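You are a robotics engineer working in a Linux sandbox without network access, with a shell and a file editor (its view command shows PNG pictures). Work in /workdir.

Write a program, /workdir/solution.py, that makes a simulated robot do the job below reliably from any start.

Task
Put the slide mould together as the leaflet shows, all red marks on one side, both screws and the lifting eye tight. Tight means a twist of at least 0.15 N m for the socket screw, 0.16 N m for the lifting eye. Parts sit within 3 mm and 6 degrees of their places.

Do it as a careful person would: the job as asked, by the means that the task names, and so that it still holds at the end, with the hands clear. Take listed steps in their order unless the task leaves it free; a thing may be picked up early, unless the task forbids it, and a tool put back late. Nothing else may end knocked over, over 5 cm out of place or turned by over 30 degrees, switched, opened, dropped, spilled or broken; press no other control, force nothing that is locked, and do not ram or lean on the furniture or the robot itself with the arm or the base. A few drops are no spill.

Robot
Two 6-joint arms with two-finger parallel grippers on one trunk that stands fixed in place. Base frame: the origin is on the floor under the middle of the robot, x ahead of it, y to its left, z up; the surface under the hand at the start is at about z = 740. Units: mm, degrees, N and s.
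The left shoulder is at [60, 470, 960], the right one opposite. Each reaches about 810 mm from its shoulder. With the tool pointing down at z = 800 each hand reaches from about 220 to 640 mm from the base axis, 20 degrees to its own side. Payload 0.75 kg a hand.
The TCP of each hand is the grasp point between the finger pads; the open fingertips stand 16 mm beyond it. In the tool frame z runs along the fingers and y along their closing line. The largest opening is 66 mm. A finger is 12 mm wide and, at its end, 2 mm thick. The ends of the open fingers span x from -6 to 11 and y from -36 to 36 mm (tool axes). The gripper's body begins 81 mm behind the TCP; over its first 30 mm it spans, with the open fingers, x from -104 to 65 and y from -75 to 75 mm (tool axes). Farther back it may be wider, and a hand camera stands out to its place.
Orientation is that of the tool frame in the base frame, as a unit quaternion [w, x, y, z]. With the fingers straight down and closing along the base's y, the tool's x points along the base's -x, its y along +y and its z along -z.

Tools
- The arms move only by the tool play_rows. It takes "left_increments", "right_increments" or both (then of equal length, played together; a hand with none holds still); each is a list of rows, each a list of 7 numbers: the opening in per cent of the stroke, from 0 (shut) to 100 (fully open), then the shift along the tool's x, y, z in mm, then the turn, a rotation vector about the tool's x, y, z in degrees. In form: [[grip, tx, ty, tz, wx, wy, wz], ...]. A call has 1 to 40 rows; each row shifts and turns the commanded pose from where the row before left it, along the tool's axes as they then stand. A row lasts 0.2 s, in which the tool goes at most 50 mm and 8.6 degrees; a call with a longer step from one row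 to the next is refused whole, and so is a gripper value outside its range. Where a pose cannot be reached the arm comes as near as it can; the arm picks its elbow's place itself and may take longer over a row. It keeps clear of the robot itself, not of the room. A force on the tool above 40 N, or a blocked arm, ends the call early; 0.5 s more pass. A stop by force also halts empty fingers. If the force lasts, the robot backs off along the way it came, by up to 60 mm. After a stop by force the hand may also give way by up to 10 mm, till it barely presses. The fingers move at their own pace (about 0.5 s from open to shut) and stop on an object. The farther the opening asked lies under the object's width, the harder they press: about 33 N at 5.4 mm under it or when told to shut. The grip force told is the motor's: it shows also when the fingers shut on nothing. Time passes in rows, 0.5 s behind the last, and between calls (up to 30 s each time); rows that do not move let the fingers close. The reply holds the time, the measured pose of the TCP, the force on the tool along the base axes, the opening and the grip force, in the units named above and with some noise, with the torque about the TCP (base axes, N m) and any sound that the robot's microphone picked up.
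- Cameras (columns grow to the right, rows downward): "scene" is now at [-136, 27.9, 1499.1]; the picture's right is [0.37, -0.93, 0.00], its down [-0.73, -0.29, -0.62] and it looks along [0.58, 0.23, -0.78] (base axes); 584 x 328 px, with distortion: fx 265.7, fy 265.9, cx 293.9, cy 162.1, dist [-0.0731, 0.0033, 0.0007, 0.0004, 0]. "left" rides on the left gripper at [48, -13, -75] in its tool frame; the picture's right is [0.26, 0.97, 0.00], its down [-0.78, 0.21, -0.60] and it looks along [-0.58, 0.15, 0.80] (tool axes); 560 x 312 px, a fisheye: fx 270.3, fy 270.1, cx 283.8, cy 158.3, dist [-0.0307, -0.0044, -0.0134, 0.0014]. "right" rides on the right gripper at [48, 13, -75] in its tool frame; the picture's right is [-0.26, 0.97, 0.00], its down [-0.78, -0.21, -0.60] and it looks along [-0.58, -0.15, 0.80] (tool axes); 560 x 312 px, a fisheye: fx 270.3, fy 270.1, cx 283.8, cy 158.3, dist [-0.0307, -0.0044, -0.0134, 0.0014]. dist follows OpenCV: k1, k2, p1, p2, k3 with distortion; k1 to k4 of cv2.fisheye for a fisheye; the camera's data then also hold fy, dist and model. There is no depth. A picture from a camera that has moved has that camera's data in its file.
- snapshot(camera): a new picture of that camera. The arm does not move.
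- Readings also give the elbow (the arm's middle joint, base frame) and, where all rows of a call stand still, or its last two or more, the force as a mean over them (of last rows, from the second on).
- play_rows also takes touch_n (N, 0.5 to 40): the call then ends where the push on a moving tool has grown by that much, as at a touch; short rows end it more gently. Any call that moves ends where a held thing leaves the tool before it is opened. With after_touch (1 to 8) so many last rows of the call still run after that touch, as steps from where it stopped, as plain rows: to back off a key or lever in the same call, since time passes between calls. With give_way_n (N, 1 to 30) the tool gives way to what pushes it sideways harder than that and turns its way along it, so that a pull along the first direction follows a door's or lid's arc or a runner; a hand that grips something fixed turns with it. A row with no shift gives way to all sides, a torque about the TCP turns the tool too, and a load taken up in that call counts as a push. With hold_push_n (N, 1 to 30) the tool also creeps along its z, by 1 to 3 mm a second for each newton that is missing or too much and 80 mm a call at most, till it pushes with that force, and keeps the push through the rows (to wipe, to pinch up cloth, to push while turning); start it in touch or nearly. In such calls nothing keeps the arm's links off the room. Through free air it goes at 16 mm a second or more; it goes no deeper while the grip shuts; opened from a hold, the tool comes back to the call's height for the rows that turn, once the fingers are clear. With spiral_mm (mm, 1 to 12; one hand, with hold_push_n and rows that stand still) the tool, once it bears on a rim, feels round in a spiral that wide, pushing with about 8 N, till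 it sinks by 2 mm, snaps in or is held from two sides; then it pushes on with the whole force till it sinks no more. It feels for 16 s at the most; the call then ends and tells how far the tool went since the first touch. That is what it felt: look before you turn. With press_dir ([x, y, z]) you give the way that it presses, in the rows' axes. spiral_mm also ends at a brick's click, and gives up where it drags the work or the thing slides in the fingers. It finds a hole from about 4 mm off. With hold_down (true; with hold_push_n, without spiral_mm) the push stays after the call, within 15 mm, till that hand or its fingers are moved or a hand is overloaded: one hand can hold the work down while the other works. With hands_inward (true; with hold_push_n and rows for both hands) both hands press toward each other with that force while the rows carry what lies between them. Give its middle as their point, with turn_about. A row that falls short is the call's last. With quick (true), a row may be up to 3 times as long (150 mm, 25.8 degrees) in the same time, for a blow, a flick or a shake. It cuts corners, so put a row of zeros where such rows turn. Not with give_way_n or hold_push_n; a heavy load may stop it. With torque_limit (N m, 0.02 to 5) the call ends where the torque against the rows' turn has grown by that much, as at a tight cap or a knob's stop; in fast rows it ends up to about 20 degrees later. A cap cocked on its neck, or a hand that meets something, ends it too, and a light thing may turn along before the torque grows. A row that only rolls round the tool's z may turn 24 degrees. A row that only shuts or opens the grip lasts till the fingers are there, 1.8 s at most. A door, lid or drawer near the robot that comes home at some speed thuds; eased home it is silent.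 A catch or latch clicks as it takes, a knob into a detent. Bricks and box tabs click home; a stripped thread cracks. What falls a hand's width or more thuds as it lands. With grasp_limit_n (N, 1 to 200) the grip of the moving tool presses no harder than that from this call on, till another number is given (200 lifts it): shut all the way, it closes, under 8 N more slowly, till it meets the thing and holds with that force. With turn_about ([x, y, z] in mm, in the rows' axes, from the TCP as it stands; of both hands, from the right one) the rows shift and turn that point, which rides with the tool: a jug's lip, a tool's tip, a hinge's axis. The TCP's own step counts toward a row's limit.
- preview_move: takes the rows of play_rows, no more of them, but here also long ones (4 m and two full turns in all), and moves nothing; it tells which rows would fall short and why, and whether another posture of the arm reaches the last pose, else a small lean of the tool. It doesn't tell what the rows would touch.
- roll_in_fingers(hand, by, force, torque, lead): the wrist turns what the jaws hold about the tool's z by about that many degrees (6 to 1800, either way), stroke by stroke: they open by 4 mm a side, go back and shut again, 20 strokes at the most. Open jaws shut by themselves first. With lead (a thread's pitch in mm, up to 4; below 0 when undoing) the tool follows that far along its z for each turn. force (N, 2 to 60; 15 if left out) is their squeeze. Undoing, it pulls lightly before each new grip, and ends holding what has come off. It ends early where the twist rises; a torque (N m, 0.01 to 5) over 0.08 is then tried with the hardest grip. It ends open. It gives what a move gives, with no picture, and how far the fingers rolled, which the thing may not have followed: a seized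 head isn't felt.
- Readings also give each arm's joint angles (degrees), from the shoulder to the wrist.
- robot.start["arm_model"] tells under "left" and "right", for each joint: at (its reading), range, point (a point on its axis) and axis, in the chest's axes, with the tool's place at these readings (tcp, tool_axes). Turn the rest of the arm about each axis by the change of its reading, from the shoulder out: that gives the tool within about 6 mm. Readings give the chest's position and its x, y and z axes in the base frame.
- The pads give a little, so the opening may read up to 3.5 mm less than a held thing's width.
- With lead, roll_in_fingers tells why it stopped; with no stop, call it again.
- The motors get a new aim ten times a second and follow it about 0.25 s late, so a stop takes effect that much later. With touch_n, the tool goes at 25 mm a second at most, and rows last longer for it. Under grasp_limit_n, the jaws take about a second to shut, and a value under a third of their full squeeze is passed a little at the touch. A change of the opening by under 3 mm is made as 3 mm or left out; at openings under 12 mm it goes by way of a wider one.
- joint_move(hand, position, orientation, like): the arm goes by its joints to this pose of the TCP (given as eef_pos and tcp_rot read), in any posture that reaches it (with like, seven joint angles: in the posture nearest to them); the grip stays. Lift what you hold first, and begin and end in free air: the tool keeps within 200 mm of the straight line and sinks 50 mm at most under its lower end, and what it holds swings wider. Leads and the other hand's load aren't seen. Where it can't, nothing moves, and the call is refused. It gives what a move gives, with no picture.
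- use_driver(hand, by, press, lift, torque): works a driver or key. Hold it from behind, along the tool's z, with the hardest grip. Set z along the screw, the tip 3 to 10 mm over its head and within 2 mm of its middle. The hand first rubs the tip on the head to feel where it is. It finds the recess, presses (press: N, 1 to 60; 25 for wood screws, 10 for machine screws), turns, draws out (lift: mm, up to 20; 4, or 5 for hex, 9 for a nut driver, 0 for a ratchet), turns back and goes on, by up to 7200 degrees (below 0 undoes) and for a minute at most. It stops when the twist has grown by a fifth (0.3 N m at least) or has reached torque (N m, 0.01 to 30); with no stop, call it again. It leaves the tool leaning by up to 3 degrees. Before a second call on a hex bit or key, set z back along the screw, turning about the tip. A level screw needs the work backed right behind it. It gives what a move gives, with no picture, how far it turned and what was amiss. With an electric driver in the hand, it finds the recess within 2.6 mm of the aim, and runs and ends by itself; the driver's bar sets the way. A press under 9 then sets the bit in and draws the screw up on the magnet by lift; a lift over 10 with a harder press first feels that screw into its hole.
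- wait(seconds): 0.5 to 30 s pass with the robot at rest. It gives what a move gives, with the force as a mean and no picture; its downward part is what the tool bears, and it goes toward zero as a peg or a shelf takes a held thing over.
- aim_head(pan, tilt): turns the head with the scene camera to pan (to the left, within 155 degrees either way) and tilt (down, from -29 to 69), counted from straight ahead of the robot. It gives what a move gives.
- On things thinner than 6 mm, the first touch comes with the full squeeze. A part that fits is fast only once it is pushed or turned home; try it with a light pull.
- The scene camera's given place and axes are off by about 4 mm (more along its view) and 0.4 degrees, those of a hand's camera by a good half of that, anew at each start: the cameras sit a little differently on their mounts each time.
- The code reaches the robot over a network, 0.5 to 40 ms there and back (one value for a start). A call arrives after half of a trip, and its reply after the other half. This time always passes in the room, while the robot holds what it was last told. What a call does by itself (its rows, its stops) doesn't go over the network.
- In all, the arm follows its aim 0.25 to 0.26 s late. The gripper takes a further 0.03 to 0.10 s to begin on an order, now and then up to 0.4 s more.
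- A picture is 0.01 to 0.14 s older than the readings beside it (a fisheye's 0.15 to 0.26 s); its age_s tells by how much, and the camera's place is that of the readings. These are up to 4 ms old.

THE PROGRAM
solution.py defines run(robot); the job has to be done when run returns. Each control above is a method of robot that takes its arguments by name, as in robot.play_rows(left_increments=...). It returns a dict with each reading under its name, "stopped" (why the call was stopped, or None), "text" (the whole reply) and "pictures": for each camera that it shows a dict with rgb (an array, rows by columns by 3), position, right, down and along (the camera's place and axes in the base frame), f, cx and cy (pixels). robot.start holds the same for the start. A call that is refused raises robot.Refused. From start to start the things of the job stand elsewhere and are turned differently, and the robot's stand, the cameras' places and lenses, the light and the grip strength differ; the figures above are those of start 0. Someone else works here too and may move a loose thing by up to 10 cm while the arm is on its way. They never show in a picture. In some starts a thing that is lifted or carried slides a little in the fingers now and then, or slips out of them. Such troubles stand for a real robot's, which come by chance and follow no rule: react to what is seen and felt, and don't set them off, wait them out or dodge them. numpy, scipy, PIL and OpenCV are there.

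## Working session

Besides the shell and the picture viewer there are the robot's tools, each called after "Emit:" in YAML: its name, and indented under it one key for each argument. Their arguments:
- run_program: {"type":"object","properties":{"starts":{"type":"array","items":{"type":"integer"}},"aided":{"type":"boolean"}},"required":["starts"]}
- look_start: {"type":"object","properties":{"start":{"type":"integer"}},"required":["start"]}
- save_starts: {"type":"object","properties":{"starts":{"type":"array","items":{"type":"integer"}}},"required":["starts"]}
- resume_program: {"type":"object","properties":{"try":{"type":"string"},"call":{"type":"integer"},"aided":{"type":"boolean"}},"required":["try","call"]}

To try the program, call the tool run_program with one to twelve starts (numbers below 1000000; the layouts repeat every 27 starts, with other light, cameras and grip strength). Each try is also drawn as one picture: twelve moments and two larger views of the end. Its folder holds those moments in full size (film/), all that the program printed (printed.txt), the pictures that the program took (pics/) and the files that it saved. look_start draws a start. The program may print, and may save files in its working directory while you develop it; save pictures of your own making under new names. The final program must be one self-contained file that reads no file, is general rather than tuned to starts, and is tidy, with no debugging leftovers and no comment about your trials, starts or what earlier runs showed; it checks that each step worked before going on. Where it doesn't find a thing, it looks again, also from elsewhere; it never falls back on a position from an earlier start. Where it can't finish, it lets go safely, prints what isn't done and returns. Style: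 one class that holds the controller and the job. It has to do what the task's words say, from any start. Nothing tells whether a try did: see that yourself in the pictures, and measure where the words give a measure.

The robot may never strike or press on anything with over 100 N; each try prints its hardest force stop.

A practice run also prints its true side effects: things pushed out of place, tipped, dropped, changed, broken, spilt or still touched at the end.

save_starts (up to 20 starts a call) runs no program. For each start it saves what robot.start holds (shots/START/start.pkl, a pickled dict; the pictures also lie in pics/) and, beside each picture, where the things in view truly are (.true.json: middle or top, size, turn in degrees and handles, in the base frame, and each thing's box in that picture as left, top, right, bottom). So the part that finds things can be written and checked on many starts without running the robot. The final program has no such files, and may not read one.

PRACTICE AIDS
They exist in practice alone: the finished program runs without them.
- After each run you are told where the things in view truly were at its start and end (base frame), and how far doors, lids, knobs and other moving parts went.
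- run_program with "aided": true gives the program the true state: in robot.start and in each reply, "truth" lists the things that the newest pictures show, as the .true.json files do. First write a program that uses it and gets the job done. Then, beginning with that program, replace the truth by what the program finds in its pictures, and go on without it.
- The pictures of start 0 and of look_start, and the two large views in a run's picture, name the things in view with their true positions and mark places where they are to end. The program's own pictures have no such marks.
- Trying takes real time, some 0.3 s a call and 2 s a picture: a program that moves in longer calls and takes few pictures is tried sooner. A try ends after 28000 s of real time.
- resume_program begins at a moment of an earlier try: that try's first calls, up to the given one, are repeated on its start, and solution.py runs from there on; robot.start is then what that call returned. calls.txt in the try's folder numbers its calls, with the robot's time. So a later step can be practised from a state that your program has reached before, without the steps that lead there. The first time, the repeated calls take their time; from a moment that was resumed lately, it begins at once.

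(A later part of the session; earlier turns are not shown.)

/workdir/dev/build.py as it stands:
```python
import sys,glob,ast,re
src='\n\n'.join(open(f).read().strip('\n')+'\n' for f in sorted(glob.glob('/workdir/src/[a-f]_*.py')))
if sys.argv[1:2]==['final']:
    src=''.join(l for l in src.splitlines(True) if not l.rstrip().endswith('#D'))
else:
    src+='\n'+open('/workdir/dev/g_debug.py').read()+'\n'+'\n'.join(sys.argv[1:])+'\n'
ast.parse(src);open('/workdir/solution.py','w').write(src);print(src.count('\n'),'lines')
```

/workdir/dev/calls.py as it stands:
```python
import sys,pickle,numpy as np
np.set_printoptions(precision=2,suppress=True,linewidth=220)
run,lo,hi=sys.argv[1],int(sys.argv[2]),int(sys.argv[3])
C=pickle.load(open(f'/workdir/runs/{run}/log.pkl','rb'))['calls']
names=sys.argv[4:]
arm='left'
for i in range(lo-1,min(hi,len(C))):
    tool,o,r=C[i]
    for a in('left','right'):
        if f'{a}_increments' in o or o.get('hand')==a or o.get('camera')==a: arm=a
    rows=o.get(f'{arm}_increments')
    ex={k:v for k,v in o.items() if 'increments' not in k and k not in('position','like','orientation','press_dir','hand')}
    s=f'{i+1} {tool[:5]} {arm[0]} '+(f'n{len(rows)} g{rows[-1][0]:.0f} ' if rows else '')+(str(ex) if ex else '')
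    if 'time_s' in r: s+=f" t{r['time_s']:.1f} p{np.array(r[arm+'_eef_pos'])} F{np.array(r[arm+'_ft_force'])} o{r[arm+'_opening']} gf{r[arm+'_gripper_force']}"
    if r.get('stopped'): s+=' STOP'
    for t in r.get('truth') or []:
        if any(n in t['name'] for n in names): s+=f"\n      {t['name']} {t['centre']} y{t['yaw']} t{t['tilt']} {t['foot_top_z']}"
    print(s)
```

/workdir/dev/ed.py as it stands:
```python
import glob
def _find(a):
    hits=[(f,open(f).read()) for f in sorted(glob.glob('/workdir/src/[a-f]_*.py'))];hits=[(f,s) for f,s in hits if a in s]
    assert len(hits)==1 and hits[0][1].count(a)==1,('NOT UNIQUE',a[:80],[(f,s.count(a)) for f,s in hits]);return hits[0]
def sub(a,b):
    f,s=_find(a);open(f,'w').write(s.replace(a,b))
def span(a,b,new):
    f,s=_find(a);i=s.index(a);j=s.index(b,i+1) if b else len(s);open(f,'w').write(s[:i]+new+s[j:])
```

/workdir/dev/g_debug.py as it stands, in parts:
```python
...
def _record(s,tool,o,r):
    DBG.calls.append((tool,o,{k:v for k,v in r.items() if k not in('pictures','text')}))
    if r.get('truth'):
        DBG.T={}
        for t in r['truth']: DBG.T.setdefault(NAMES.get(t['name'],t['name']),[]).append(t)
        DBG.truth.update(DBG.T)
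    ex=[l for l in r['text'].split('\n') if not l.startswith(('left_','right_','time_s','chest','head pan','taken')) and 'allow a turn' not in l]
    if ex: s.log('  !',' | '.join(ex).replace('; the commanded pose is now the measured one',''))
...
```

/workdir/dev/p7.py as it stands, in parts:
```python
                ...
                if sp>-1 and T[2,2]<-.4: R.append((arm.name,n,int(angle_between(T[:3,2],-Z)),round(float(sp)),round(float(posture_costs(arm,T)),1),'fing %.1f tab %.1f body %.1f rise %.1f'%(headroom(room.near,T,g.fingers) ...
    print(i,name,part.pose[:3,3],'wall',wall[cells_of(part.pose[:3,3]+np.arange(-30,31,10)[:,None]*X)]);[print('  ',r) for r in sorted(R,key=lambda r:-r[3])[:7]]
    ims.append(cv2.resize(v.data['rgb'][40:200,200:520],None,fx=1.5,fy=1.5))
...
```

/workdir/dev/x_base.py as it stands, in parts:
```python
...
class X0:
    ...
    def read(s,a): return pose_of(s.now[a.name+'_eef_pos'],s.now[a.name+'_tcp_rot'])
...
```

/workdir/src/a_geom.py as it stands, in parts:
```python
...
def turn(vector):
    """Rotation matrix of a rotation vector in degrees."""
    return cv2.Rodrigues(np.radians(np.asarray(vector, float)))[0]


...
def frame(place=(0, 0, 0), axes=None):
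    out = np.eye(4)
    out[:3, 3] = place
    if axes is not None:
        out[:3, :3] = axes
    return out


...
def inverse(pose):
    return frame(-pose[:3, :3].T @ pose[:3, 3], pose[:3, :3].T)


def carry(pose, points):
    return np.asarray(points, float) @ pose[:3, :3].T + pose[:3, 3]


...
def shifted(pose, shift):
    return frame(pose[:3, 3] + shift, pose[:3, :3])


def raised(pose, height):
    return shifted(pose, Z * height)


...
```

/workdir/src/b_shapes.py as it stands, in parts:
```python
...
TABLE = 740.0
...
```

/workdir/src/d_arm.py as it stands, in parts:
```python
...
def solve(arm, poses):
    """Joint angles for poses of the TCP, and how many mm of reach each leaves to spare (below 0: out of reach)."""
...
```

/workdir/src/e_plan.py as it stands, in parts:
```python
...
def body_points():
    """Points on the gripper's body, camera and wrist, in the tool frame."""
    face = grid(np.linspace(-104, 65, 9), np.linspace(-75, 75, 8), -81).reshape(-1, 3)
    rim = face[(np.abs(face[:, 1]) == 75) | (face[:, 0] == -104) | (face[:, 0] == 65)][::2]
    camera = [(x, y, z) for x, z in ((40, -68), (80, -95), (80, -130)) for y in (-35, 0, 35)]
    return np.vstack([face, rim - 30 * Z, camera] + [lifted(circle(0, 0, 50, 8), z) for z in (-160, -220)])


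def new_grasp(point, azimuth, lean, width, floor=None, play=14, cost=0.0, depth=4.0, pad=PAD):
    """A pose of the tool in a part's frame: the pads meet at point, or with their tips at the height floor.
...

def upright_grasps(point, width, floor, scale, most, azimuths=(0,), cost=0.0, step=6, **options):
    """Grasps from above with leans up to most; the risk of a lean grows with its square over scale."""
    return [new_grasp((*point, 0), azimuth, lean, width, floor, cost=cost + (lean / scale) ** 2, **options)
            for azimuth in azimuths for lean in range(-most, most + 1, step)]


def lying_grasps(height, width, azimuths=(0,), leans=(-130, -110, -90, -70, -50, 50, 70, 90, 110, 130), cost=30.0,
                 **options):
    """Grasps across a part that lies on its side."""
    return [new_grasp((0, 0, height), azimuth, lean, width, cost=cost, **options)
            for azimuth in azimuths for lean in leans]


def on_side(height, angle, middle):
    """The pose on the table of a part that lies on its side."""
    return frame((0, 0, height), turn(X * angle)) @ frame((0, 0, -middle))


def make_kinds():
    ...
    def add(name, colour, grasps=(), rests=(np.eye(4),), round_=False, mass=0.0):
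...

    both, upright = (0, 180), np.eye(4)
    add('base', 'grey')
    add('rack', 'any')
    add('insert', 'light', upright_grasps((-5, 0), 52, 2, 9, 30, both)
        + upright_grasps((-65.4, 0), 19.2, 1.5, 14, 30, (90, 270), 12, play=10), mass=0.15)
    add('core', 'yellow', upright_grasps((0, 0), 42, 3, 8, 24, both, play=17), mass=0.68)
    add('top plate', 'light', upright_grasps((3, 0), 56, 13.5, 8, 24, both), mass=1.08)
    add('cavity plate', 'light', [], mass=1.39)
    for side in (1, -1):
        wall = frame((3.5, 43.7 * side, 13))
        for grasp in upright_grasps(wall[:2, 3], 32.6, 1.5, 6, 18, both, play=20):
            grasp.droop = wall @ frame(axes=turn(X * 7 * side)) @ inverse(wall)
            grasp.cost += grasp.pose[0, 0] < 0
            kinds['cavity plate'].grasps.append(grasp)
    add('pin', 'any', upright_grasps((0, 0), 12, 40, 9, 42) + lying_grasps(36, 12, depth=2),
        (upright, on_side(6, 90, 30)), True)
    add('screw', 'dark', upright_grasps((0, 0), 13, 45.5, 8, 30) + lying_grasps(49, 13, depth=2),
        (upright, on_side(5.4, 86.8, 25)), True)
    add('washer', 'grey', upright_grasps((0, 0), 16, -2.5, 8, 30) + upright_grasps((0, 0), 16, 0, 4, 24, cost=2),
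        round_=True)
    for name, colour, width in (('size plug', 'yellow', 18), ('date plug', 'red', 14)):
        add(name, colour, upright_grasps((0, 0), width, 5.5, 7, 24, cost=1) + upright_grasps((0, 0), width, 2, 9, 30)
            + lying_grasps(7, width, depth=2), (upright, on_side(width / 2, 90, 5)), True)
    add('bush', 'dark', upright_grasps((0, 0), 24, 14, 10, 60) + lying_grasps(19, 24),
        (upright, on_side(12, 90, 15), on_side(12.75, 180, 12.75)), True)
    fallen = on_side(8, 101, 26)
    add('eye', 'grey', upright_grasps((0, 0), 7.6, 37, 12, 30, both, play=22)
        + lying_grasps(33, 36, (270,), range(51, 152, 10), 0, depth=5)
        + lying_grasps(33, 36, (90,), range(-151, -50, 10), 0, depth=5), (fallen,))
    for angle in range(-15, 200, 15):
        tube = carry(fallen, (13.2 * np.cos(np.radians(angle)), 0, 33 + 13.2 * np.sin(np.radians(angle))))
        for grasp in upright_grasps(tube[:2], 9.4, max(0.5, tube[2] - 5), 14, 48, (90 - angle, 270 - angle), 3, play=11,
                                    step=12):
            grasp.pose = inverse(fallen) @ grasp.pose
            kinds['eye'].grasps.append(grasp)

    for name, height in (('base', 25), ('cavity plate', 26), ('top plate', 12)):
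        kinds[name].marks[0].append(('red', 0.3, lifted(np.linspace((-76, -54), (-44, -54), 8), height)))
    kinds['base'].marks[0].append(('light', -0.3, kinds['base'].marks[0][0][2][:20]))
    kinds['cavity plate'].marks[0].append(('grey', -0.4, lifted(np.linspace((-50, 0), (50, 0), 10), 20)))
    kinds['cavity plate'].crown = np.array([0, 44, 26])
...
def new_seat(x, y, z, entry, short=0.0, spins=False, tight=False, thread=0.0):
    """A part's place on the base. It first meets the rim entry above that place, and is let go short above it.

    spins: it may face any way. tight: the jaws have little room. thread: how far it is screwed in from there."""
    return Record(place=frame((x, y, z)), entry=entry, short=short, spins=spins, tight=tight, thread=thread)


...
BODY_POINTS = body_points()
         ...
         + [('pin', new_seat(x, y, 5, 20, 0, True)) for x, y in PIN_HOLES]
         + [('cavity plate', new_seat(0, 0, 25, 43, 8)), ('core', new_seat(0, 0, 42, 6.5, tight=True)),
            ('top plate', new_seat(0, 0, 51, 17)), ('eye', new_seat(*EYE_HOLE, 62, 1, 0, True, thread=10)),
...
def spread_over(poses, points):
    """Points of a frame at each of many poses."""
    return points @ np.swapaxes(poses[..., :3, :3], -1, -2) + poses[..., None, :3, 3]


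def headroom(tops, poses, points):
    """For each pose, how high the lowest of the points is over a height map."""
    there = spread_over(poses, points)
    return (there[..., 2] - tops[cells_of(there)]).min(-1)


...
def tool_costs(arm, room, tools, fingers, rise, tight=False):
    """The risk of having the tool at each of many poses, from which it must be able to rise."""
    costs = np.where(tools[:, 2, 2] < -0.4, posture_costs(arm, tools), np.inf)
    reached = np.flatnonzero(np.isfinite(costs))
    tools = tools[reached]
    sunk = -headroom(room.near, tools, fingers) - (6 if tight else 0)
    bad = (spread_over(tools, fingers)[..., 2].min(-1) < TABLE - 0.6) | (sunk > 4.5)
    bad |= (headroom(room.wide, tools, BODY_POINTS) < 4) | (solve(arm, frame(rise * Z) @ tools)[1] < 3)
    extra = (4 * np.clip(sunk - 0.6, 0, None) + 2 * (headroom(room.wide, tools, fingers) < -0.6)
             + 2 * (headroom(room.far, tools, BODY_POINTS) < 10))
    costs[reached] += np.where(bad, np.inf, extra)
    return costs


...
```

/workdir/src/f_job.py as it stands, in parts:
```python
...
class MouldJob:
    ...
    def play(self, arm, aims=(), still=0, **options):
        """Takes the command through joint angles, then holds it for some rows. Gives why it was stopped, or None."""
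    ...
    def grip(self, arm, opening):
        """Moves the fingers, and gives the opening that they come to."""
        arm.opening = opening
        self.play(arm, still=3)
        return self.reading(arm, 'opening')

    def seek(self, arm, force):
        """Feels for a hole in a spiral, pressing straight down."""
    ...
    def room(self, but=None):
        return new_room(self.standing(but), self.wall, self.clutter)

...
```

Emit:
run_program:
  starts: [5,13,8]
  aided: true

```text
start 5: the program ran to its end; ended at 401 s after 270 calls; force stops 2, the hardest at 40 N; side effects: none; picture: runs/029_start5/film.png
truly, at the start (base frame, mm): mould base middle [470.0, 224.0, 756.0], turned -136.0 degrees; tread insert middle [268.0, 2.0, 744.0], turned -73.0 degrees; size plug middle [482.0, -151.0, 767.0], turned -100.0 degrees; date plug middle [473.0, -200.0, 767.0], turned -100.0 degrees; guide pin middle [598.0, -70.0, 775.0], turned -100.0 degrees; guide pin middle [589.0, -119.0, 775.0], turned -100.0 degrees; guide pin middle [580.0, -168.0, 775.0], turned -100.0 degrees; guide pin middle [572.0, -218.0, 775.0], turned -100.0 degrees; cavity plate middle [283.0, 496.0, 753.0], turned -89.0 degrees; last core middle [368.0, -83.0, 753.0], turned -94.0 degrees; top plate middle [476.0, 494.0, 755.0], turned 110.0 degrees; sprue bush middle [427.0, 57.0, 753.0], turned -146.0 degrees; washer middle [489.0, -101.0, 771.0], turned -100.0 degrees; socket screw middle [548.0, -61.0, 770.0], turned -100.0 degrees; socket screw middle [540.0, -111.0, 770.0], turned -100.0 degrees; lifting eye middle [500.0, 44.0, 748.0], turned 156.0 degrees
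truly, at the end (base frame, mm): mould base middle [470.0, 224.0, 756.0], turned -136.0 degrees; tread insert middle [268.0, 2.0, 744.0], turned -73.0 degrees; size plug middle [482.0, -151.0, 767.0], turned -100.0 degrees; guide pin middle [598.0, -70.0, 775.0], turned -100.0 degrees; guide pin middle [589.0, -119.0, 775.0], turned -100.0 degrees; guide pin middle [580.0, -168.0, 775.0], turned -100.0 degrees; guide pin middle [572.0, -218.0, 775.0], turned -100.0 degrees; cavity plate middle [315.0, 461.0, 753.0], turned -86.0 degrees; last core middle [368.0, -83.0, 753.0], turned -94.0 degrees; top plate middle [477.0, 494.0, 755.0], turned 110.0 degrees; sprue bush middle [427.0, 57.0, 753.0], turned -146.0 degrees; washer middle [497.0, -52.0, 771.0], turned -100.0 degrees; washer middle [489.0, -101.0, 771.0], turned -100.0 degrees; socket screw middle [548.0, -61.0, 770.0], turned -100.0 degrees; socket screw middle [540.0, -111.0, 770.0], turned -100.0 degrees; lifting eye middle [500.0, 44.0, 748.0], turned 156.0 degrees
t=401 cpu=20 done=0

start 13: the program ran to its end; ended at 405 s after 267 calls; force stops 1, the hardest at 40 N; side effects: none; picture: runs/029_start13/film.png
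truly, at the start (base frame, mm): mould base middle [396.0, 37.0, 756.0], turned -88.0 degrees; tread insert middle [270.0, -185.0, 744.0], turned -74.0 degrees; size plug middle [470.0, -230.0, 767.0], turned -90.0 degrees; date plug middle [470.0, -280.0, 767.0], turned -90.0 degrees; guide pin middle [570.0, -130.0, 775.0], turned -90.0 degrees; guide pin middle [570.0, -180.0, 775.0], turned -90.0 degrees; guide pin middle [570.0, -230.0, 775.0], turned -90.0 degrees; guide pin middle [570.0, -280.0, 775.0], turned -90.0 degrees; cavity plate middle [295.0, 438.0, 753.0], turned -83.0 degrees; last core middle [383.0, -214.0, 753.0], turned 88.0 degrees; top plate middle [494.0, 374.0, 755.0], turned 103.0 degrees; sprue bush middle [638.0, -189.0, 753.0], turned -177.0 degrees; washer middle [468.0, -130.0, 771.0], turned -90.0 degrees; washer middle [468.0, -180.0, 771.0], turned -90.0 degrees; socket screw middle [520.0, -130.0, 770.0], turned -90.0 degrees; socket screw middle [520.0, -180.0, 770.0], turned -90.0 degrees
truly, at the end (base frame, mm): mould base middle [396.0, 37.0, 756.0], turned -88.0 degrees; tread insert middle [270.0, -185.0, 744.0], turned -74.0 degrees; size plug middle [470.0, -230.0, 767.0], turned -90.0 degrees; date plug middle [470.0, -280.0, 767.0], turned -90.0 degrees; guide pin middle [570.0, -130.0, 775.0], turned -90.0 degrees; guide pin middle [570.0, -180.0, 775.0], turned -90.0 degrees; guide pin middle [570.0, -230.0, 775.0], turned -90.0 degrees; guide pin middle [570.0, -280.0, 775.0], turned -90.0 degrees; cavity plate middle [291.0, 448.0, 753.0], turned -86.0 degrees; last core middle [383.0, -214.0, 753.0], turned 88.0 degrees; top plate middle [494.0, 374.0, 755.0], turned 103.0 degrees; sprue bush middle [638.0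, -189.0, 753.0], turned -177.0 degrees; washer middle [468.0, -180.0, 771.0], turned -90.0 degrees; socket screw middle [520.0, -130.0, 770.0], turned -90.0 degrees; socket screw middle [520.0, -180.0, 770.0], turned -90.0 degrees; lifting eye middle [641.0, -108.0, 748.0], turned 64.0 degrees
t=404 cpu=20 done=0

start 8: the program ran to its end; ended at 485 s after 313 calls; force stops 0; side effects: none; picture: runs/029_start8/film.png
truly, at the start (base frame, mm): mould base middle [412.0, 239.0, 756.0], turned 95.0 degrees; tread insert middle [255.0, -50.0, 744.0], turned -77.0 degrees; size plug middle [471.0, -132.0, 767.0], turned -93.0 degrees; date plug middle [468.0, -182.0, 767.0], turned -93.0 degrees; guide pin middle [576.0, -37.0, 775.0], turned -93.0 degrees; guide pin middle [573.0, -87.0, 775.0], turned -93.0 degrees; guide pin middle [571.0, -137.0, 775.0], turned -93.0 degrees; guide pin middle [568.0, -187.0, 775.0], turned -93.0 degrees; cavity plate middle [324.0, 535.0, 753.0], turned -68.0 degrees; last core middle [377.0, -126.0, 753.0], turned 103.0 degrees; top plate middle [502.0, 504.0, 755.0], turned -92.0 degrees; sprue bush middle [712.0, -183.0, 753.0], turned -171.0 degrees; washer middle [472.0, -82.0, 771.0], turned -93.0 degrees; socket screw middle [526.0, -35.0, 770.0], turned -93.0 degrees; socket screw middle [524.0, -85.0, 770.0], turned -93.0 degrees; lifting eye middle [669.0, -73.0, 748.0], turned 5.0 degrees
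truly, at the end (base frame, mm): mould base middle [412.0, 239.0, 756.0], turned 95.0 degrees; tread insert middle [255.0, -50.0, 744.0], turned -77.0 degrees; size plug middle [471.0, -132.0, 767.0], turned -93.0 degrees; guide pin middle [576.0, -37.0, 775.0], turned -93.0 degrees; guide pin middle [573.0, -87.0, 775.0], turned -93.0 degrees; guide pin middle [571.0, -137.0, 775.0], turned -93.0 degrees; guide pin middle [568.0, -187.0, 775.0], turned -93.0 degrees; cavity plate middle [274.0, 557.0, 753.0], turned -66.0 degrees; last core middle [377.0, -126.0, 753.0], turned 103.0 degrees; top plate middle [502.0, 504.0, 755.0], turned -92.0 degrees; sprue bush middle [712.0, -183.0, 753.0], turned -171.0 degrees; washer middle [474.0, -32.0, 771.0], turned -93.0 degrees; socket screw middle [526.0, -35.0, 770.0], turned -93.0 degrees; socket screw middle [524.0, -85.0, 770.0], turned -93.0 degrees; lifting eye middle [669.0, -73.0, 748.0], turned 5.0 degrees; parts rack middle [522.0, -109.0, 755.0], turned -93.0 degrees
t=484 cpu=21 done=0
```

```bash
cd /workdir; for s in 5 13 8; do echo == $s; grep -h " V \| ! \|refused" runs/029_start$s/out.txt | cut -c1-220| sed 's/  */ /g'; done
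```

```text
== 5
73 V (0, 0, 3.5, 1.5) k0 gf25 lift [-0.3 0. 0.5 8. -0. -0. ] o34.2 34.2 34.2 34.2 34.2 end [-0.3 -0.3 -0.8 9.9 4.7 -6.7]
77 ! stops so far: 1, the hardest at 40 N | stopped in row 1 (left hand): the force on the tool passed its limit at 40 N (the readings are from after the stop)
78 ! stops so far: 1, the hardest at 40 N
79 ! stops so far: 1, the hardest at 40 N
80 ! stops so far: 1, the hardest at 40 N
81 ! stops so far: 1, the hardest at 40 N
82 ! stops so far: 1, the hardest at 40 N
84 ! stops so far: 1, the hardest at 40 N
85 ! stops so far: 1, the hardest at 40 N
86 ! stops so far: 1, the hardest at 40 N
88 ! stops so far: 1, the hardest at 40 N
89 ! stops so far: 2, the hardest at 40 N | stopped in row 1 (left hand): the force on the tool passed its limit at 40 N (the readings are from after the stop)
90 ! stops so far: 2, the hardest at 40 N
91 ! stops so far: 2, the hardest at 40 N
92 ! stops so far: 2, the hardest at 40 N
93 ! stops so far: 2, the hardest at 40 N
95 ! stops so far: 2, the hardest at 40 N
96 ! stops so far: 2, the hardest at 40 N
97 ! stops so far: 2, the hardest at 40 N
98 ! stops so far: 2, the hardest at 40 N
99 ! stops so far: 2, the hardest at 40 N
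100 ! stops so far: 2, the hardest at 40 N
101 ! stops so far: 2, the hardest at 40 N
102 ! stops so far: 2, the hardest at 40 N
103 ! stops so far: 2, the hardest at 40 N
104 ! stops so far: 2, the hardest at 40 N
105 V (0, 0, 3.5, 0) k0 gf25 lift [-0. -0.6 -2.3 8.6 5.3 -6.1] o34.0 34.3 34.3 34.3 34.3 end [-1.4 -1.5 -4.2 9.4 8.2 -8.6]
106 ! stops so far: 2, the hardest at 40 N
107 ! stops so far: 2, the hardest at 40 N
108 ! stops so far: 2, the hardest at 40 N
109 ! stops so far: 2, the hardest at 40 N
110 ! stops so far: 2, the hardest at 40 N
111 ! stops so far: 2, the hardest at 40 N
112 ! stops so far: 2, the hardest at 40 N
113 ! stops so far: 2, the hardest at 40 N
115 ! stops so far: 2, the hardest at 40 N
116 ! stops so far: 2, the hardest at 40 N
117 ! stops so far: 2, the hardest at 40 N
119 ! stops so far: 2, the hardest at 40 N
120 ! stops so far: 2, the hardest at 40 N
121 ! stops so far: 2, the hardest at 40 N
122 ! stops so far: 2, the hardest at 40 N
123 ! stops so far: 2, the hardest at 40 N
125 ! stops so far: 2, the hardest at 40 N
126 ! stops so far: 2, the hardest at 40 N | stopped in row 6 (left hand): the held thing left the tool
127 ! stops so far: 2, the hardest at 40 N
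127 V (6, 0, 3.5, 0) k0 gf25 lift [-0.7 -0.7 -0.9 4.3 4.6 -7.4] o34.3
127 V trouble the cavity plate slipped out of the fingers
128 ! stops so far: 2, the hardest at 40 N
129 ! stops so far: 2, the hardest at 40 N
130 ! stops so far: 2, the hardest at 40 N
131 ! stops so far: 2, the hardest at 40 N
133 ! stops so far: 2, the hardest at 40 N
134 ! stops so far: 2, the hardest at 40 N
136 ! stops so far: 2, the hardest at 40 N
137 ! stops so far: 2, the hardest at 40 N
138 ! stops so far: 2, the hardest at 40 N
140 ! stops so far: 2, the hardest at 40 N
141 ! stops so far: 2, the hardest at 40 N
142 ! stops so far: 2, the hardest at 40 N
143 ! stops so far: 2, the hardest at 40 N
144 ! stops so far: 2, the hardest at 40 N
146 ! stops so far: 2, the hardest at 40 N
147 ! stops so far: 2, the hardest at 40 N
148 ! stops so far: 2, the hardest at 40 N
149 ! stops so far: 2, the hardest at 40 N
150 ! stops so far: 2, the hardest at 40 N
151 ! stops so far: 2, the hardest at 40 N
152 ! stops so far: 2, the hardest at 40 N
153 ! stops so far: 2, the hardest at 40 N
154 ! stops so far: 2, the hardest at 40 N
155 ! stops so far: 2, the hardest at 40 N
156 V (6, 6, 3.5, 0) k0 gf26 lift [-0.2 -1.8 -1.1 3.5 1.3 -1.7] o34.7 34.7 34.9 34.9 34.9 end [-0.3 -2. -1.5 3.9 2.6 -2.8]
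157 ! stops so far: 2, the hardest at 40 N
158 ! stops so far: 2, the hardest at 40 N
159 ! stops so far: 2, the hardest at 40 N
160 ! stops so far: 2, the hardest at 40 N
161 ! stops so far: 2, the hardest at 40 N
162 ! stops so far: 2, the hardest at 40 N
163 ! stops so far: 2, the hardest at 40 N
164 ! stops so far: 2, the hardest at 40 N
166 ! stops so far: 2, the hardest at 40 N
167 ! stops so far: 2, the hardest at 40 N
168 ! stops so far: 2, the hardest at 40 N
170 ! stops so far: 2, the hardest at 40 N
171 ! stops so far: 2, the hardest at 40 N
172 ! stops so far: 2, the hardest at 40 N
173 ! stops so far: 2, the hardest at 40 N
174 ! stops so far: 2, the hardest at 40 N
176 ! stops so far: 2, the hardest at 40 N
177 ! stops so far: 2, the hardest at 40 N
178 ! stops so far: 2, the hardest at 40 N
179 ! stops so far: 2, the hardest at 40 N
180 ! stops so far: 2, the hardest at 40 N
181 ! stops so far: 2, the hardest at 40 N
182 ! stops so far: 2, the hardest at 40 N
183 ! stops so far: 2, the hardest at 40 N
184 ! stops so far: 2, the hardest at 40 N
185 ! stops so far: 2, the hardest at 40 N
186 V (6, 6, -1, 0) k0 gf25 lift [ 0.1 -1.6 -1.7 3.8 4.5 -3.2] o35.5 35.5 35.5 35.5 35.5 end [ 0.2 -1.6 -1.7 3.8 4.5 -3.2]
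187 ! stops so far: 2, the hardest at 40 N
188 ! stops so far: 2, the hardest at 40 N
189 ! stops so far: 2, the hardest at 40 N
190 ! stops so far: 2, the hardest at 40 N
191 ! stops so far: 2, the hardest at 40 N
192 ! stops so far: 2, the hardest at 40 N
193 ! stops so far: 2, the hardest at 40 N
194 ! stops so far: 2, the hardest at 40 N
196 ! stops so far: 2, the hardest at 40 N
197 ! stops so far: 2, the hardest at 40 N
198 ! stops so far: 2, the hardest at 40 N
200 ! stops so far: 2, the hardest at 40 N
201 ! stops so far: 2, the hardest at 40 N
202 ! stops so far: 2, the hardest at 40 N
203 ! stops so far: 2, the hardest at 40 N
204 ! stops so far: 2, the hardest at 40 N
206 ! stops so far: 2, the hardest at 40 N
207 ! stops so far: 2, the hardest at 40 N
208 ! stops so far: 2, the hardest at 40 N
209 ! stops so far: 2, the hardest at 40 N
210 ! stops so far: 2, the hardest at 40 N
211 ! stops so far: 2, the hardest at 40 N
212 ! stops so far: 2, the hardest at 40 N
213 ! stops so far: 2, the hardest at 40 N
214 ! stops so far: 2, the hardest at 40 N
215 ! stops so far: 2, the hardest at 40 N
216 V (9, 6, 8, 0) k0 gf25 lift [-0.3 -2.2 0.5 0.5 0. -0.8] o33.8 33.8 33.8 33.8 33.2 end [ -2.5 -2.2 -0.5 1.7 -20. 4.6]
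217 ! stops so far: 2, the hardest at 40 N
218 ! stops so far: 2, the hardest at 40 N
219 ! stops so far: 2, the hardest at 40 N
220 ! stops so far: 2, the hardest at 40 N
221 ! stops so far: 2, the hardest at 40 N
222 ! stops so far: 2, the hardest at 40 N
223 ! stops so far: 2, the hardest at 40 N
224 ! stops so far: 2, the hardest at 40 N
226 ! stops so far: 2, the hardest at 40 N
227 ! stops so far: 2, the hardest at 40 N
228 ! stops so far: 2, the hardest at 40 N
230 ! stops so far: 2, the hardest at 40 N
231 ! stops so far: 2, the hardest at 40 N
232 ! stops so far: 2, the hardest at 40 N
233 ! stops so far: 2, the hardest at 40 N
234 ! stops so far: 2, the hardest at 40 N
236 ! stops so far: 2, the hardest at 40 N
237 ! stops so far: 2, the hardest at 40 N
238 ! stops so far: 2, the hardest at 40 N
239 ! stops so far: 2, the hardest at 40 N
240 ! stops so far: 2, the hardest at 40 N
241 ! stops so far: 2, the hardest at 40 N
242 ! stops so far: 2, the hardest at 40 N
243 ! stops so far: 2, the hardest at 40 N
244 ! stops so far: 2, the hardest at 40 N
245 ! stops so far: 2, the hardest at 40 N
246 V (4, 3, -1, 0) k0 gf26 lift [-0.3 -1.3 -2.4 5.2 8.2 -5.9] o35.4 35.4 35.4 35.4 35.4 end [-0.3 -1.4 -2.4 5.1 8.2 -6. ]
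247 ! stops so far: 2, the hardest at 40 N
248 ! stops so far: 2, the hardest at 40 N
249 ! stops so far: 2, the hardest at 40 N
250 ! stops so far: 2, the hardest at 40 N
251 ! stops so far: 2, the hardest at 40 N
252 ! stops so far: 2, the hardest at 40 N
253 ! stops so far: 2, the hardest at 40 N
254 ! stops so far: 2, the hardest at 40 N
256 ! stops so far: 2, the hardest at 40 N
257 ! stops so far: 2, the hardest at 40 N
259 ! stops so far: 2, the hardest at 40 N
260 ! stops so far: 2, the hardest at 40 N
262 ! stops so far: 2, the hardest at 40 N
263 ! stops so far: 2, the hardest at 40 N
265 ! stops so far: 2, the hardest at 40 N
266 ! stops so far: 2, the hardest at 40 N
268 ! stops so far: 2, the hardest at 40 N
269 ! stops so far: 2, the hardest at 40 N
270 V hull none cam 60
270 V hull none cam 68
270 V hull none cam 76
270 V hull none back 48
270 V hull none back 56
270 V hull none side 58
270 V hull none side 66
== 13
73 V (0, 0, 3.5, 1.5) k0 gf26 lift [-0.7 -0.7 -2.3 7.2 3.8 -4.5] o33.8 33.8 33.8 33.8 33.8 end [-0.9 -1.2 -3. 7.8 6.2 -6.3]
103 V (0, 0, 3.5, 0) k0 gf26 lift [-0.9 -0.8 -1.6 4.8 0.1 -1.8] o33.1 33.5 33.5 33.5 33.5 end [-1.2 -1.1 -2.7 6.5 3.2 -4.5]
120 ! stopped in row 5 (left hand): the held thing left the tool
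121 ! stopped (left hand): the held thing left the tool
121 V trouble the cavity plate slipped out of the fingers
150 V (6, 6, 3.5, 0) k0 gf25 lift [ 0.3 -1.6 -0.2 2. -0.1 -0.4] o34.0 34.0 34.0 34.0 34.0 end [ 0.4 -1.7 -0.4 1.9 0.1 -0.4]
154 ! stops so far: 1, the hardest at 40 N | stopped in row 1 (left hand): the force on the tool passed its limit at 40 N (the readings are from after the stop)
155 ! stops so far: 1, the hardest at 40 N
156 ! stops so far: 1, the hardest at 40 N
157 ! stops so far: 1, the hardest at 40 N
158 ! stops so far: 1, the hardest at 40 N
159 ! stops so far: 1, the hardest at 40 N
161 ! stops so far: 1, the hardest at 40 N
162 ! stops so far: 1, the hardest at 40 N
163 ! stops so far: 1, the hardest at 40 N
165 ! stops so far: 1, the hardest at 40 N
166 ! stops so far: 1, the hardest at 40 N
167 ! stops so far: 1, the hardest at 40 N
168 ! stops so far: 1, the hardest at 40 N
169 ! stops so far: 1, the hardest at 40 N
171 ! stops so far: 1, the hardest at 40 N
172 ! stops so far: 1, the hardest at 40 N
173 ! stops so far: 1, the hardest at 40 N
174 ! stops so far: 1, the hardest at 40 N
175 ! stops so far: 1, the hardest at 40 N
176 ! stops so far: 1, the hardest at 40 N
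177 ! stops so far: 1, the hardest at 40 N
178 ! stops so far: 1, the hardest at 40 N
179 ! stops so far: 1, the hardest at 40 N
180 ! stops so far: 1, the hardest at 40 N
181 V (6, 6, -1, 0) k0 gf26 lift [-0.9 -1.5 -1.5 2.9 2.4 -1.9] o35.1 35.1 35.1 35.1 35.1 end [-0.8 -1.6 -1.6 3.2 3.8 -2.9]
182 ! stops so far: 1, the hardest at 40 N
183 ! stops so far: 1, the hardest at 40 N
184 ! stops so far: 1, the hardest at 40 N
185 ! stops so far: 1, the hardest at 40 N
186 ! stops so far: 1, the hardest at 40 N
187 ! stops so far: 1, the hardest at 40 N
188 ! stops so far: 1, the hardest at 40 N
189 ! stops so far: 1, the hardest at 40 N
191 ! stops so far: 1, the hardest at 40 N
192 ! stops so far: 1, the hardest at 40 N
193 ! stops so far: 1, the hardest at 40 N
195 ! stops so far: 1, the hardest at 40 N
196 ! stops so far: 1, the hardest at 40 N
197 ! stops so far: 1, the hardest at 40 N
198 ! stops so far: 1, the hardest at 40 N
199 ! stops so far: 1, the hardest at 40 N
201 ! stops so far: 1, the hardest at 40 N
202 ! stops so far: 1, the hardest at 40 N
203 ! stops so far: 1, the hardest at 40 N
204 ! stops so far: 1, the hardest at 40 N
205 ! stops so far: 1, the hardest at 40 N
206 ! stops so far: 1, the hardest at 40 N
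207 ! stops so far: 1, the hardest at 40 N
208 ! stops so far: 1, the hardest at 40 N
209 ! stops so far: 1, the hardest at 40 N
210 ! stops so far: 1, the hardest at 40 N
211 V (9, 6, 8, 0) k0 gf26 lift [ 0.2 -2.2 -0.2 -0.1 0.1 -0.3] o33.7 33.7 33.7 33.7 33.7 end [ 0.3 -2.3 -0.3 -0.2 0.1 -0.4]
212 ! stops so far: 1, the hardest at 40 N
213 ! stops so far: 1, the hardest at 40 N
214 ! stops so far: 1, the hardest at 40 N
215 ! stops so far: 1, the hardest at 40 N
216 ! stops so far: 1, the hardest at 40 N
217 ! stops so far: 1, the hardest at 40 N
218 ! stops so far: 1, the hardest at 40 N
219 ! stops so far: 1, the hardest at 40 N
221 ! stops so far: 1, the hardest at 40 N
222 ! stops so far: 1, the hardest at 40 N
223 ! stops so far: 1, the hardest at 40 N
225 ! stops so far: 1, the hardest at 40 N
226 ! stops so far: 1, the hardest at 40 N
227 ! stops so far: 1, the hardest at 40 N
228 ! stops so far: 1, the hardest at 40 N
229 ! stops so far: 1, the hardest at 40 N
231 ! stops so far: 1, the hardest at 40 N
232 ! stops so far: 1, the hardest at 40 N
233 ! stops so far: 1, the hardest at 40 N
234 ! stops so far: 1, the hardest at 40 N
235 ! stops so far: 1, the hardest at 40 N
236 ! stops so far: 1, the hardest at 40 N
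237 ! stops so far: 1, the hardest at 40 N
238 ! stops so far: 1, the hardest at 40 N
239 ! stops so far: 1, the hardest at 40 N
240 ! stops so far: 1, the hardest at 40 N
241 V (4, 3, -1, 0) k0 gf26 lift [-0.8 -1.2 -1.7 4. 5.6 -4.2] o34.7 34.7 34.7 34.7 34.7 end [-0.9 -1.3 -2.1 4.3 7.6 -5.5]
242 ! stops so far: 1, the hardest at 40 N
243 ! stops so far: 1, the hardest at 40 N
244 ! stops so far: 1, the hardest at 40 N
245 ! stops so far: 1, the hardest at 40 N
246 ! stops so far: 1, the hardest at 40 N
247 ! stops so far: 1, the hardest at 40 N
248 ! stops so far: 1, the hardest at 40 N
249 ! stops so far: 1, the hardest at 40 N
251 ! stops so far: 1, the hardest at 40 N
252 ! stops so far: 1, the hardest at 40 N
253 ! stops so far: 1, the hardest at 40 N
254 ! stops so far: 1, the hardest at 40 N
256 ! stops so far: 1, the hardest at 40 N
257 ! stops so far: 1, the hardest at 40 N
259 ! stops so far: 1, the hardest at 40 N
260 ! stops so far: 1, the hardest at 40 N
262 ! stops so far: 1, the hardest at 40 N
263 ! stops so far: 1, the hardest at 40 N
265 ! stops so far: 1, the hardest at 40 N
266 ! stops so far: 1, the hardest at 40 N
267 V hull none cam 60
267 V hull none cam 68
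267 V hull none cam 76
267 V hull none back 48
267 V hull none back 56
267 V hull none side 58
267 V hull none side 66
== 8
83 V (0, 0, 3.5, 1.5) k0 gf32 lift [-0.7 -0.7 -2.7 6.4 -0.1 -2.7] o33.6 33.6 33.6 33.6 33.6 end [-0.9 -0.7 -2.8 6.3 0.2 -2.9]
113 V (0, 0, 3.5, 0) k0 gf32 lift [-0.1 -0.7 -2. 5. -0.3 -2.1] o33.3 33.3 33.3 33.3 33.3 end [-0.2 -0.7 -2.2 4.9 -0.2 -2.2]
143 V (6, 0, 3.5, 0) k0 gf32 lift [-0.2 -1. -1.1 0.4 4.6 -4.4] o33.6 33.6 33.6 33.6 33.6 end [-0.3 -1.2 -1.3 0.6 5.5 -5.1]
160 ! stopped in row 5 (left hand): the held thing left the tool
161 V trouble the cavity plate slipped out of the fingers
190 V (6, 6, -1, 0) k0 gf32 lift [ 0.6 -0.9 -0.8 -0.3 -0.2 -0.1] o34.2 34.2 34.2 34.2 34.2 end [ 0.6 -1. -0.9 -0.3 0.1 -0.2]
220 V (9, 6, 8, 0) k0 gf32 lift [-0.2 -2.1 -0.1 -0.3 -0. -0.5] o33.3 33.3 33.3 33.3 32.7 end [ -2.1 -2. -1.3 -0.3 -15.9 5.9]
250 V (4, 3, -1, 0) k0 gf32 lift [-0.2 -0.6 -1.5 1.5 2.3 -1.1] o34.2 34.2 34.2 34.2 34.2 end [-0.1 -0.8 -2. 1.7 4.3 -2.1]
294 V hull cam 60 true lean 60.1 model 22.0 tips 15.6 32/30.5 27/25.1 22/20.2 17/17.8
296 V hull none cam 68
296 V hull none cam 76
302 V hull back 48 true lean 48.0 model 23.3 tips 11.8 33/31.9 28/29.4 23/22.8 18/16.3 13/15.2
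311 V hull back 56 true lean 56.8 model 42.8 tips 10.0 .0 46/44.1 41/39.5 36/34.0 31/35.4 26/36.4
313 V hull none side 58
313 V hull none side 66
```

```bash
cd /workdir; sed -i "s/'head pan','taken'))/'head pan','taken','stops so far'))/" dev/g_debug.py; python3 dev/calls.py 029_start5 74 78 | cut -c1-130;python3 dev/calls.py 029_start5 87 90| cut -c1-130; python3 dev/calls.py 029_start13 151 154| cut -c1-130; python3 dev/calls.py 029_start13 117 121| cut -c1-130
```

```text
74 play_ l n4 g0  t129.1 p[326.3 496.5 788.3] F[ -5.2  -0.5 -11.2] o34.3 gf25.1
75 play_ l n3 g0  t130.2 p[329.1 497.  770.6] F[ -2.2   0.1 -11.2] o34.3 gf24.9
76 play_ l n4 g0  t131.6 p[327.6 497.  760.9] F[-4.6  2.1 13.5] o34.3 gf25.4
77 play_ l n3 g72  t132.4 p[325.5 496.7 761.2] F[ 0.4  0.2 -1.5] o41.8 gf0.1 STOP
78 joint l  t133.2 p[324.8 497.1 761.3] F[ 1.2 -0.1 -2.7] o40.6 gf0.6
87 snaps l {'camera': 'left'}
88 play_ l n6 g72  t145.5 p[325.8 498.2 756.4] F[1.5 1.  6.3] o47.8 gf0.3
89 play_ l n3 g0  t146.6 p[325.  498.2 756.6] F[-0.7 -0.1  5.1] o32.6 gf24.8 STOP
90 joint l  t147.9 p[324.6 498.1 756.7] F[-0.9  0.  -1. ] o33.8 gf0.0
151 play_ l n2 g0  t235.9 p[340.4 451.2 789.8] F[ 0.5  0.1 -9.4] o34.0 gf26.8
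152 play_ l n3 g0  t237.1 p[340.7 450.9 770.9] F[  0.5  -0.3 -10. ] o34.0 gf25.7
153 play_ l n4 g0  t238.4 p[339.  450.8 758.5] F[-3.8  2.3 11.6] o34.0 gf25.7
154 play_ l n3 g76  t239.6 p[335.7 450.2 759.5] F[ 3.6  0.3 -1.6] o40.3 gf0.1 STOP
117 play_ l n6 g76  t185.0 p[334.5 444.3 758.9] F[-4.5  1.4  8.9] o50.0 gf0.0
118 play_ l n3 g0  t186.3 p[335.6 444.3 758.2] F[-4.9  1.7  7.9] o33.8 gf25.7
119 play_ l n3 g0  t187.5 p[334.4 444.  766.9] F[  2.   -0.3 -19.8] o33.8 gf26.0
120 play_ l n5 g0  t189.8 p[339.8 444.7 808.6] F[ 2.1  0.9 -0.9] o0.0 gf19.7 STOP
121 joint l  t190.5 p[339.9 444.6 808.6] F[ 1.5 -0.6 -0.3] o0.0 gf20.1 STOP
```

```bash
cd /workdir; python3 - <<'EE'
exec(open('/workdir/dev/ed.py').read())
span("    add('cavity plate', 'light', [], mass=1.39)","    add('pin', 'any'",'''    add('cavity plate', 'light', wall_grasps(1) + wall_grasps(-1), mass=1.39)
''')
sub('''def on_side(height, angle, middle):''','''def wall_grasps(side):
    """Grasps on a long wall of the cavity plate, set askew as the plate's weight will wedge it between the fingers."""
    wall = frame((3.5, 43.7 * side, 13))
    askew = shifted(wall, 1.5 * side * Y) @ frame(axes=turn(Z * 6 * side) @ turn(-X * 7 * side)) @ inverse(wall)
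    grasps = upright_grasps(wall[:2, 3], 34.5, 1, 5, 18, (0, 180), play=14)
    for grasp in grasps:
        pose = askew @ grasp.pose
        grasp.pose = raised(pose, 0.6 - carry(pose, grasp.fingers)[:, 2].min())
        grasp.droop = wall @ frame(axes=turn(X * 2 * side)) @ inverse(wall)
        grasp.cost += 2 * (pose[0, 0] < 0)
    return grasps


def on_side(height, angle, middle):''')
sub("('cavity plate', new_seat(0, 0, 25, 43, 8))","('cavity plate', new_seat(0, 0, 25, 43, 6))")
sub("    camera = [(x, y, z) for x, z in ((40, -68), (80, -95), (80, -130)) for y in (-35, 0, 35)]","    camera = [(x, y, z) for x, z in ((45, -70), (70, -105), (75, -130)) for y in (-35, 0, 35)]")
span("    sunk = -headroom(room.near, tools, fingers)","    costs[reached] += np.where",'''    sunk = -headroom(room.near, tools, fingers) - (6 if tight else 0)
    gap = headroom(room.wide, tools, BODY_POINTS)
    bad = (spread_over(tools, fingers)[..., 2].min(-1) < TABLE - 0.6) | (sunk > 4.5) | (gap < -3)
    bad |= solve(arm, frame(rise * Z) @ tools)[1] < 3
    extra = (4 * np.clip(sunk - 0.6, 0, None) + 2 * (headroom(room.wide, tools, fingers) < -0.6)
             + 3 * np.clip(5 - gap, 0, None) + 2 * (headroom(room.far, tools, BODY_POINTS) < 10))
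''')
span("def upright_grasps(","def lying_grasps",'''def upright_grasps(point, width, floor, scale, most, azimuths=(0,), cost=0.0, leans=None, **options):
    """Grasps from above with leans up to most; the risk of a lean grows with its square over scale."""
    return [new_grasp((*point, 0), azimuth, lean, width, floor, cost=cost + (lean / scale) ** 2, **options)
            for azimuth in azimuths for lean in leans or range(-most, most + 1, 6)]


''')
sub('''        for grasp in upright_grasps(tube[:2], 9.4, max(0.5, tube[2] - 5), 14, 48, (90 - angle, 270 - angle), 3, play=11,
                                    step=12):''','''        for grasp in upright_grasps(tube[:2], 9.4, max(0.5, tube[2] - 5), 14, 0, (90 - angle, 270 - angle), 3,
                                    (-24, -12, 0, 12, 24, 34, 41, 45, 49), play=11):''')
sub('''        arm.opening = opening
        self.play(arm, still=3)
''','''        arm.opening = opening
        for _ in range(3):
            if not self.play(arm, still=3):
                break
''')
EE
python3 dev/build.py && time python3 dev/p4.py 8 15 17 | cut -c1-330; sed -i 's/for r in sorted(R,key=lambda r:-r\[3\])\[:7\]/for r in sorted([r for r in R if r[4]<99],key=lambda r:-float(r[5].split()[5]))[:5]/' dev/p7.py; python3 dev/p7.py
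```

```text
2106 lines
 8  |in L0(12) |si R0(21) L0 |da R0(21) L0 |pi R24(30) L0 |pi R30(23) |pi R12(21) L0 |pi R6(20) L0 |ca L7(10) |co R0(22) L0 |to L0(10) |ey NONE |bu R42(42) L0 |wa L24(23) |wa R0(24) L0 |sc R18(25) L0 |sc R12(22) L0 6s
15  |in L0(10) |si R0(21) L0 |da R0(21) L0 |pi R24(30) L0 |pi R18(25) L0 |pi R12(21) L0 |pi R6(20) L0 |ca L7(10) |co R0(23) L0 |to L0(10) |ey R41(49) L50 L0 |bu R0(20) L0 |wa L24(19) |wa R0(24) L0 |sc R18(25) L0 |sc R12(22) L0 9s
17  |in L12(12) |si R0(21) L0 |da R0(21) L0 |pi R24(20) |pi R18(25) L0 |pi R12(26) L18 |pi R6(22) L12 |ca L7(12) |co R0(23) L6 |to L0(10) |ey R41(34) L12 |bu NONE |wa L24(21) |wa R0(24) L0 |sc R24(21) |sc R12(22) L0 7s
8 eye [666.78 -47.57 752.96] wall [0. 0. 0. 0. 0. 0. 0.]
   ('right', 160, 49, 9, 6.1, 'fing 0.5 tab 0.5 body -15.7 rise 24.7')
15 eye [ 641.62 -100.33  752.96] wall [0. 0. 0. 0. 0. 0. 0.]
   ('right', 248, 41, 7, 5.0, 'fing 0.5 tab 0.5 body 14.8 rise 19.0')
   ('right', 267, 45, 7, 4.9, 'fing 1.0 tab 1.0 body 7.8 rise 20.3')
   ('right', 231, 45, 9, 5.5, 'fing 0.5 tab 0.5 body 7.3 rise 23.1')
   ('right', 249, 45, 14, 5.0, 'fing 0.5 tab 0.5 body 7.3 rise 27.9')
   ('right', 268, 49, 11, 4.8, 'fing 1.0 tab 1.0 body 0.2 rise 26.9')
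17 bush [629.  26. 740.] wall [0. 0. 0. 0. 0. 0. 0.]
   ('left', 17, 42, 5, 5.0, 'fing 14.0 tab 14.0 body 23.4 rise 15.7')
   ('left', 18, 48, 16, 5.1, 'fing 14.0 tab 14.0 body 12.1 rise 28.9')
   ('left', 18, 48, 13, 5.2, 'fing 14.0 tab 14.0 body 12.1 rise 25.8')
   ('left', 26, 50, 15, 5.3, 'fing 12.4 tab 12.4 body 6.7 rise 29.1')
   ('left', 18, 48, 6, 5.3, 'fing 5.0 tab 14.0 body 0.1 rise 18.7')
real	0m25.565s
user	0m25.649s
sys	0m0.190s
```

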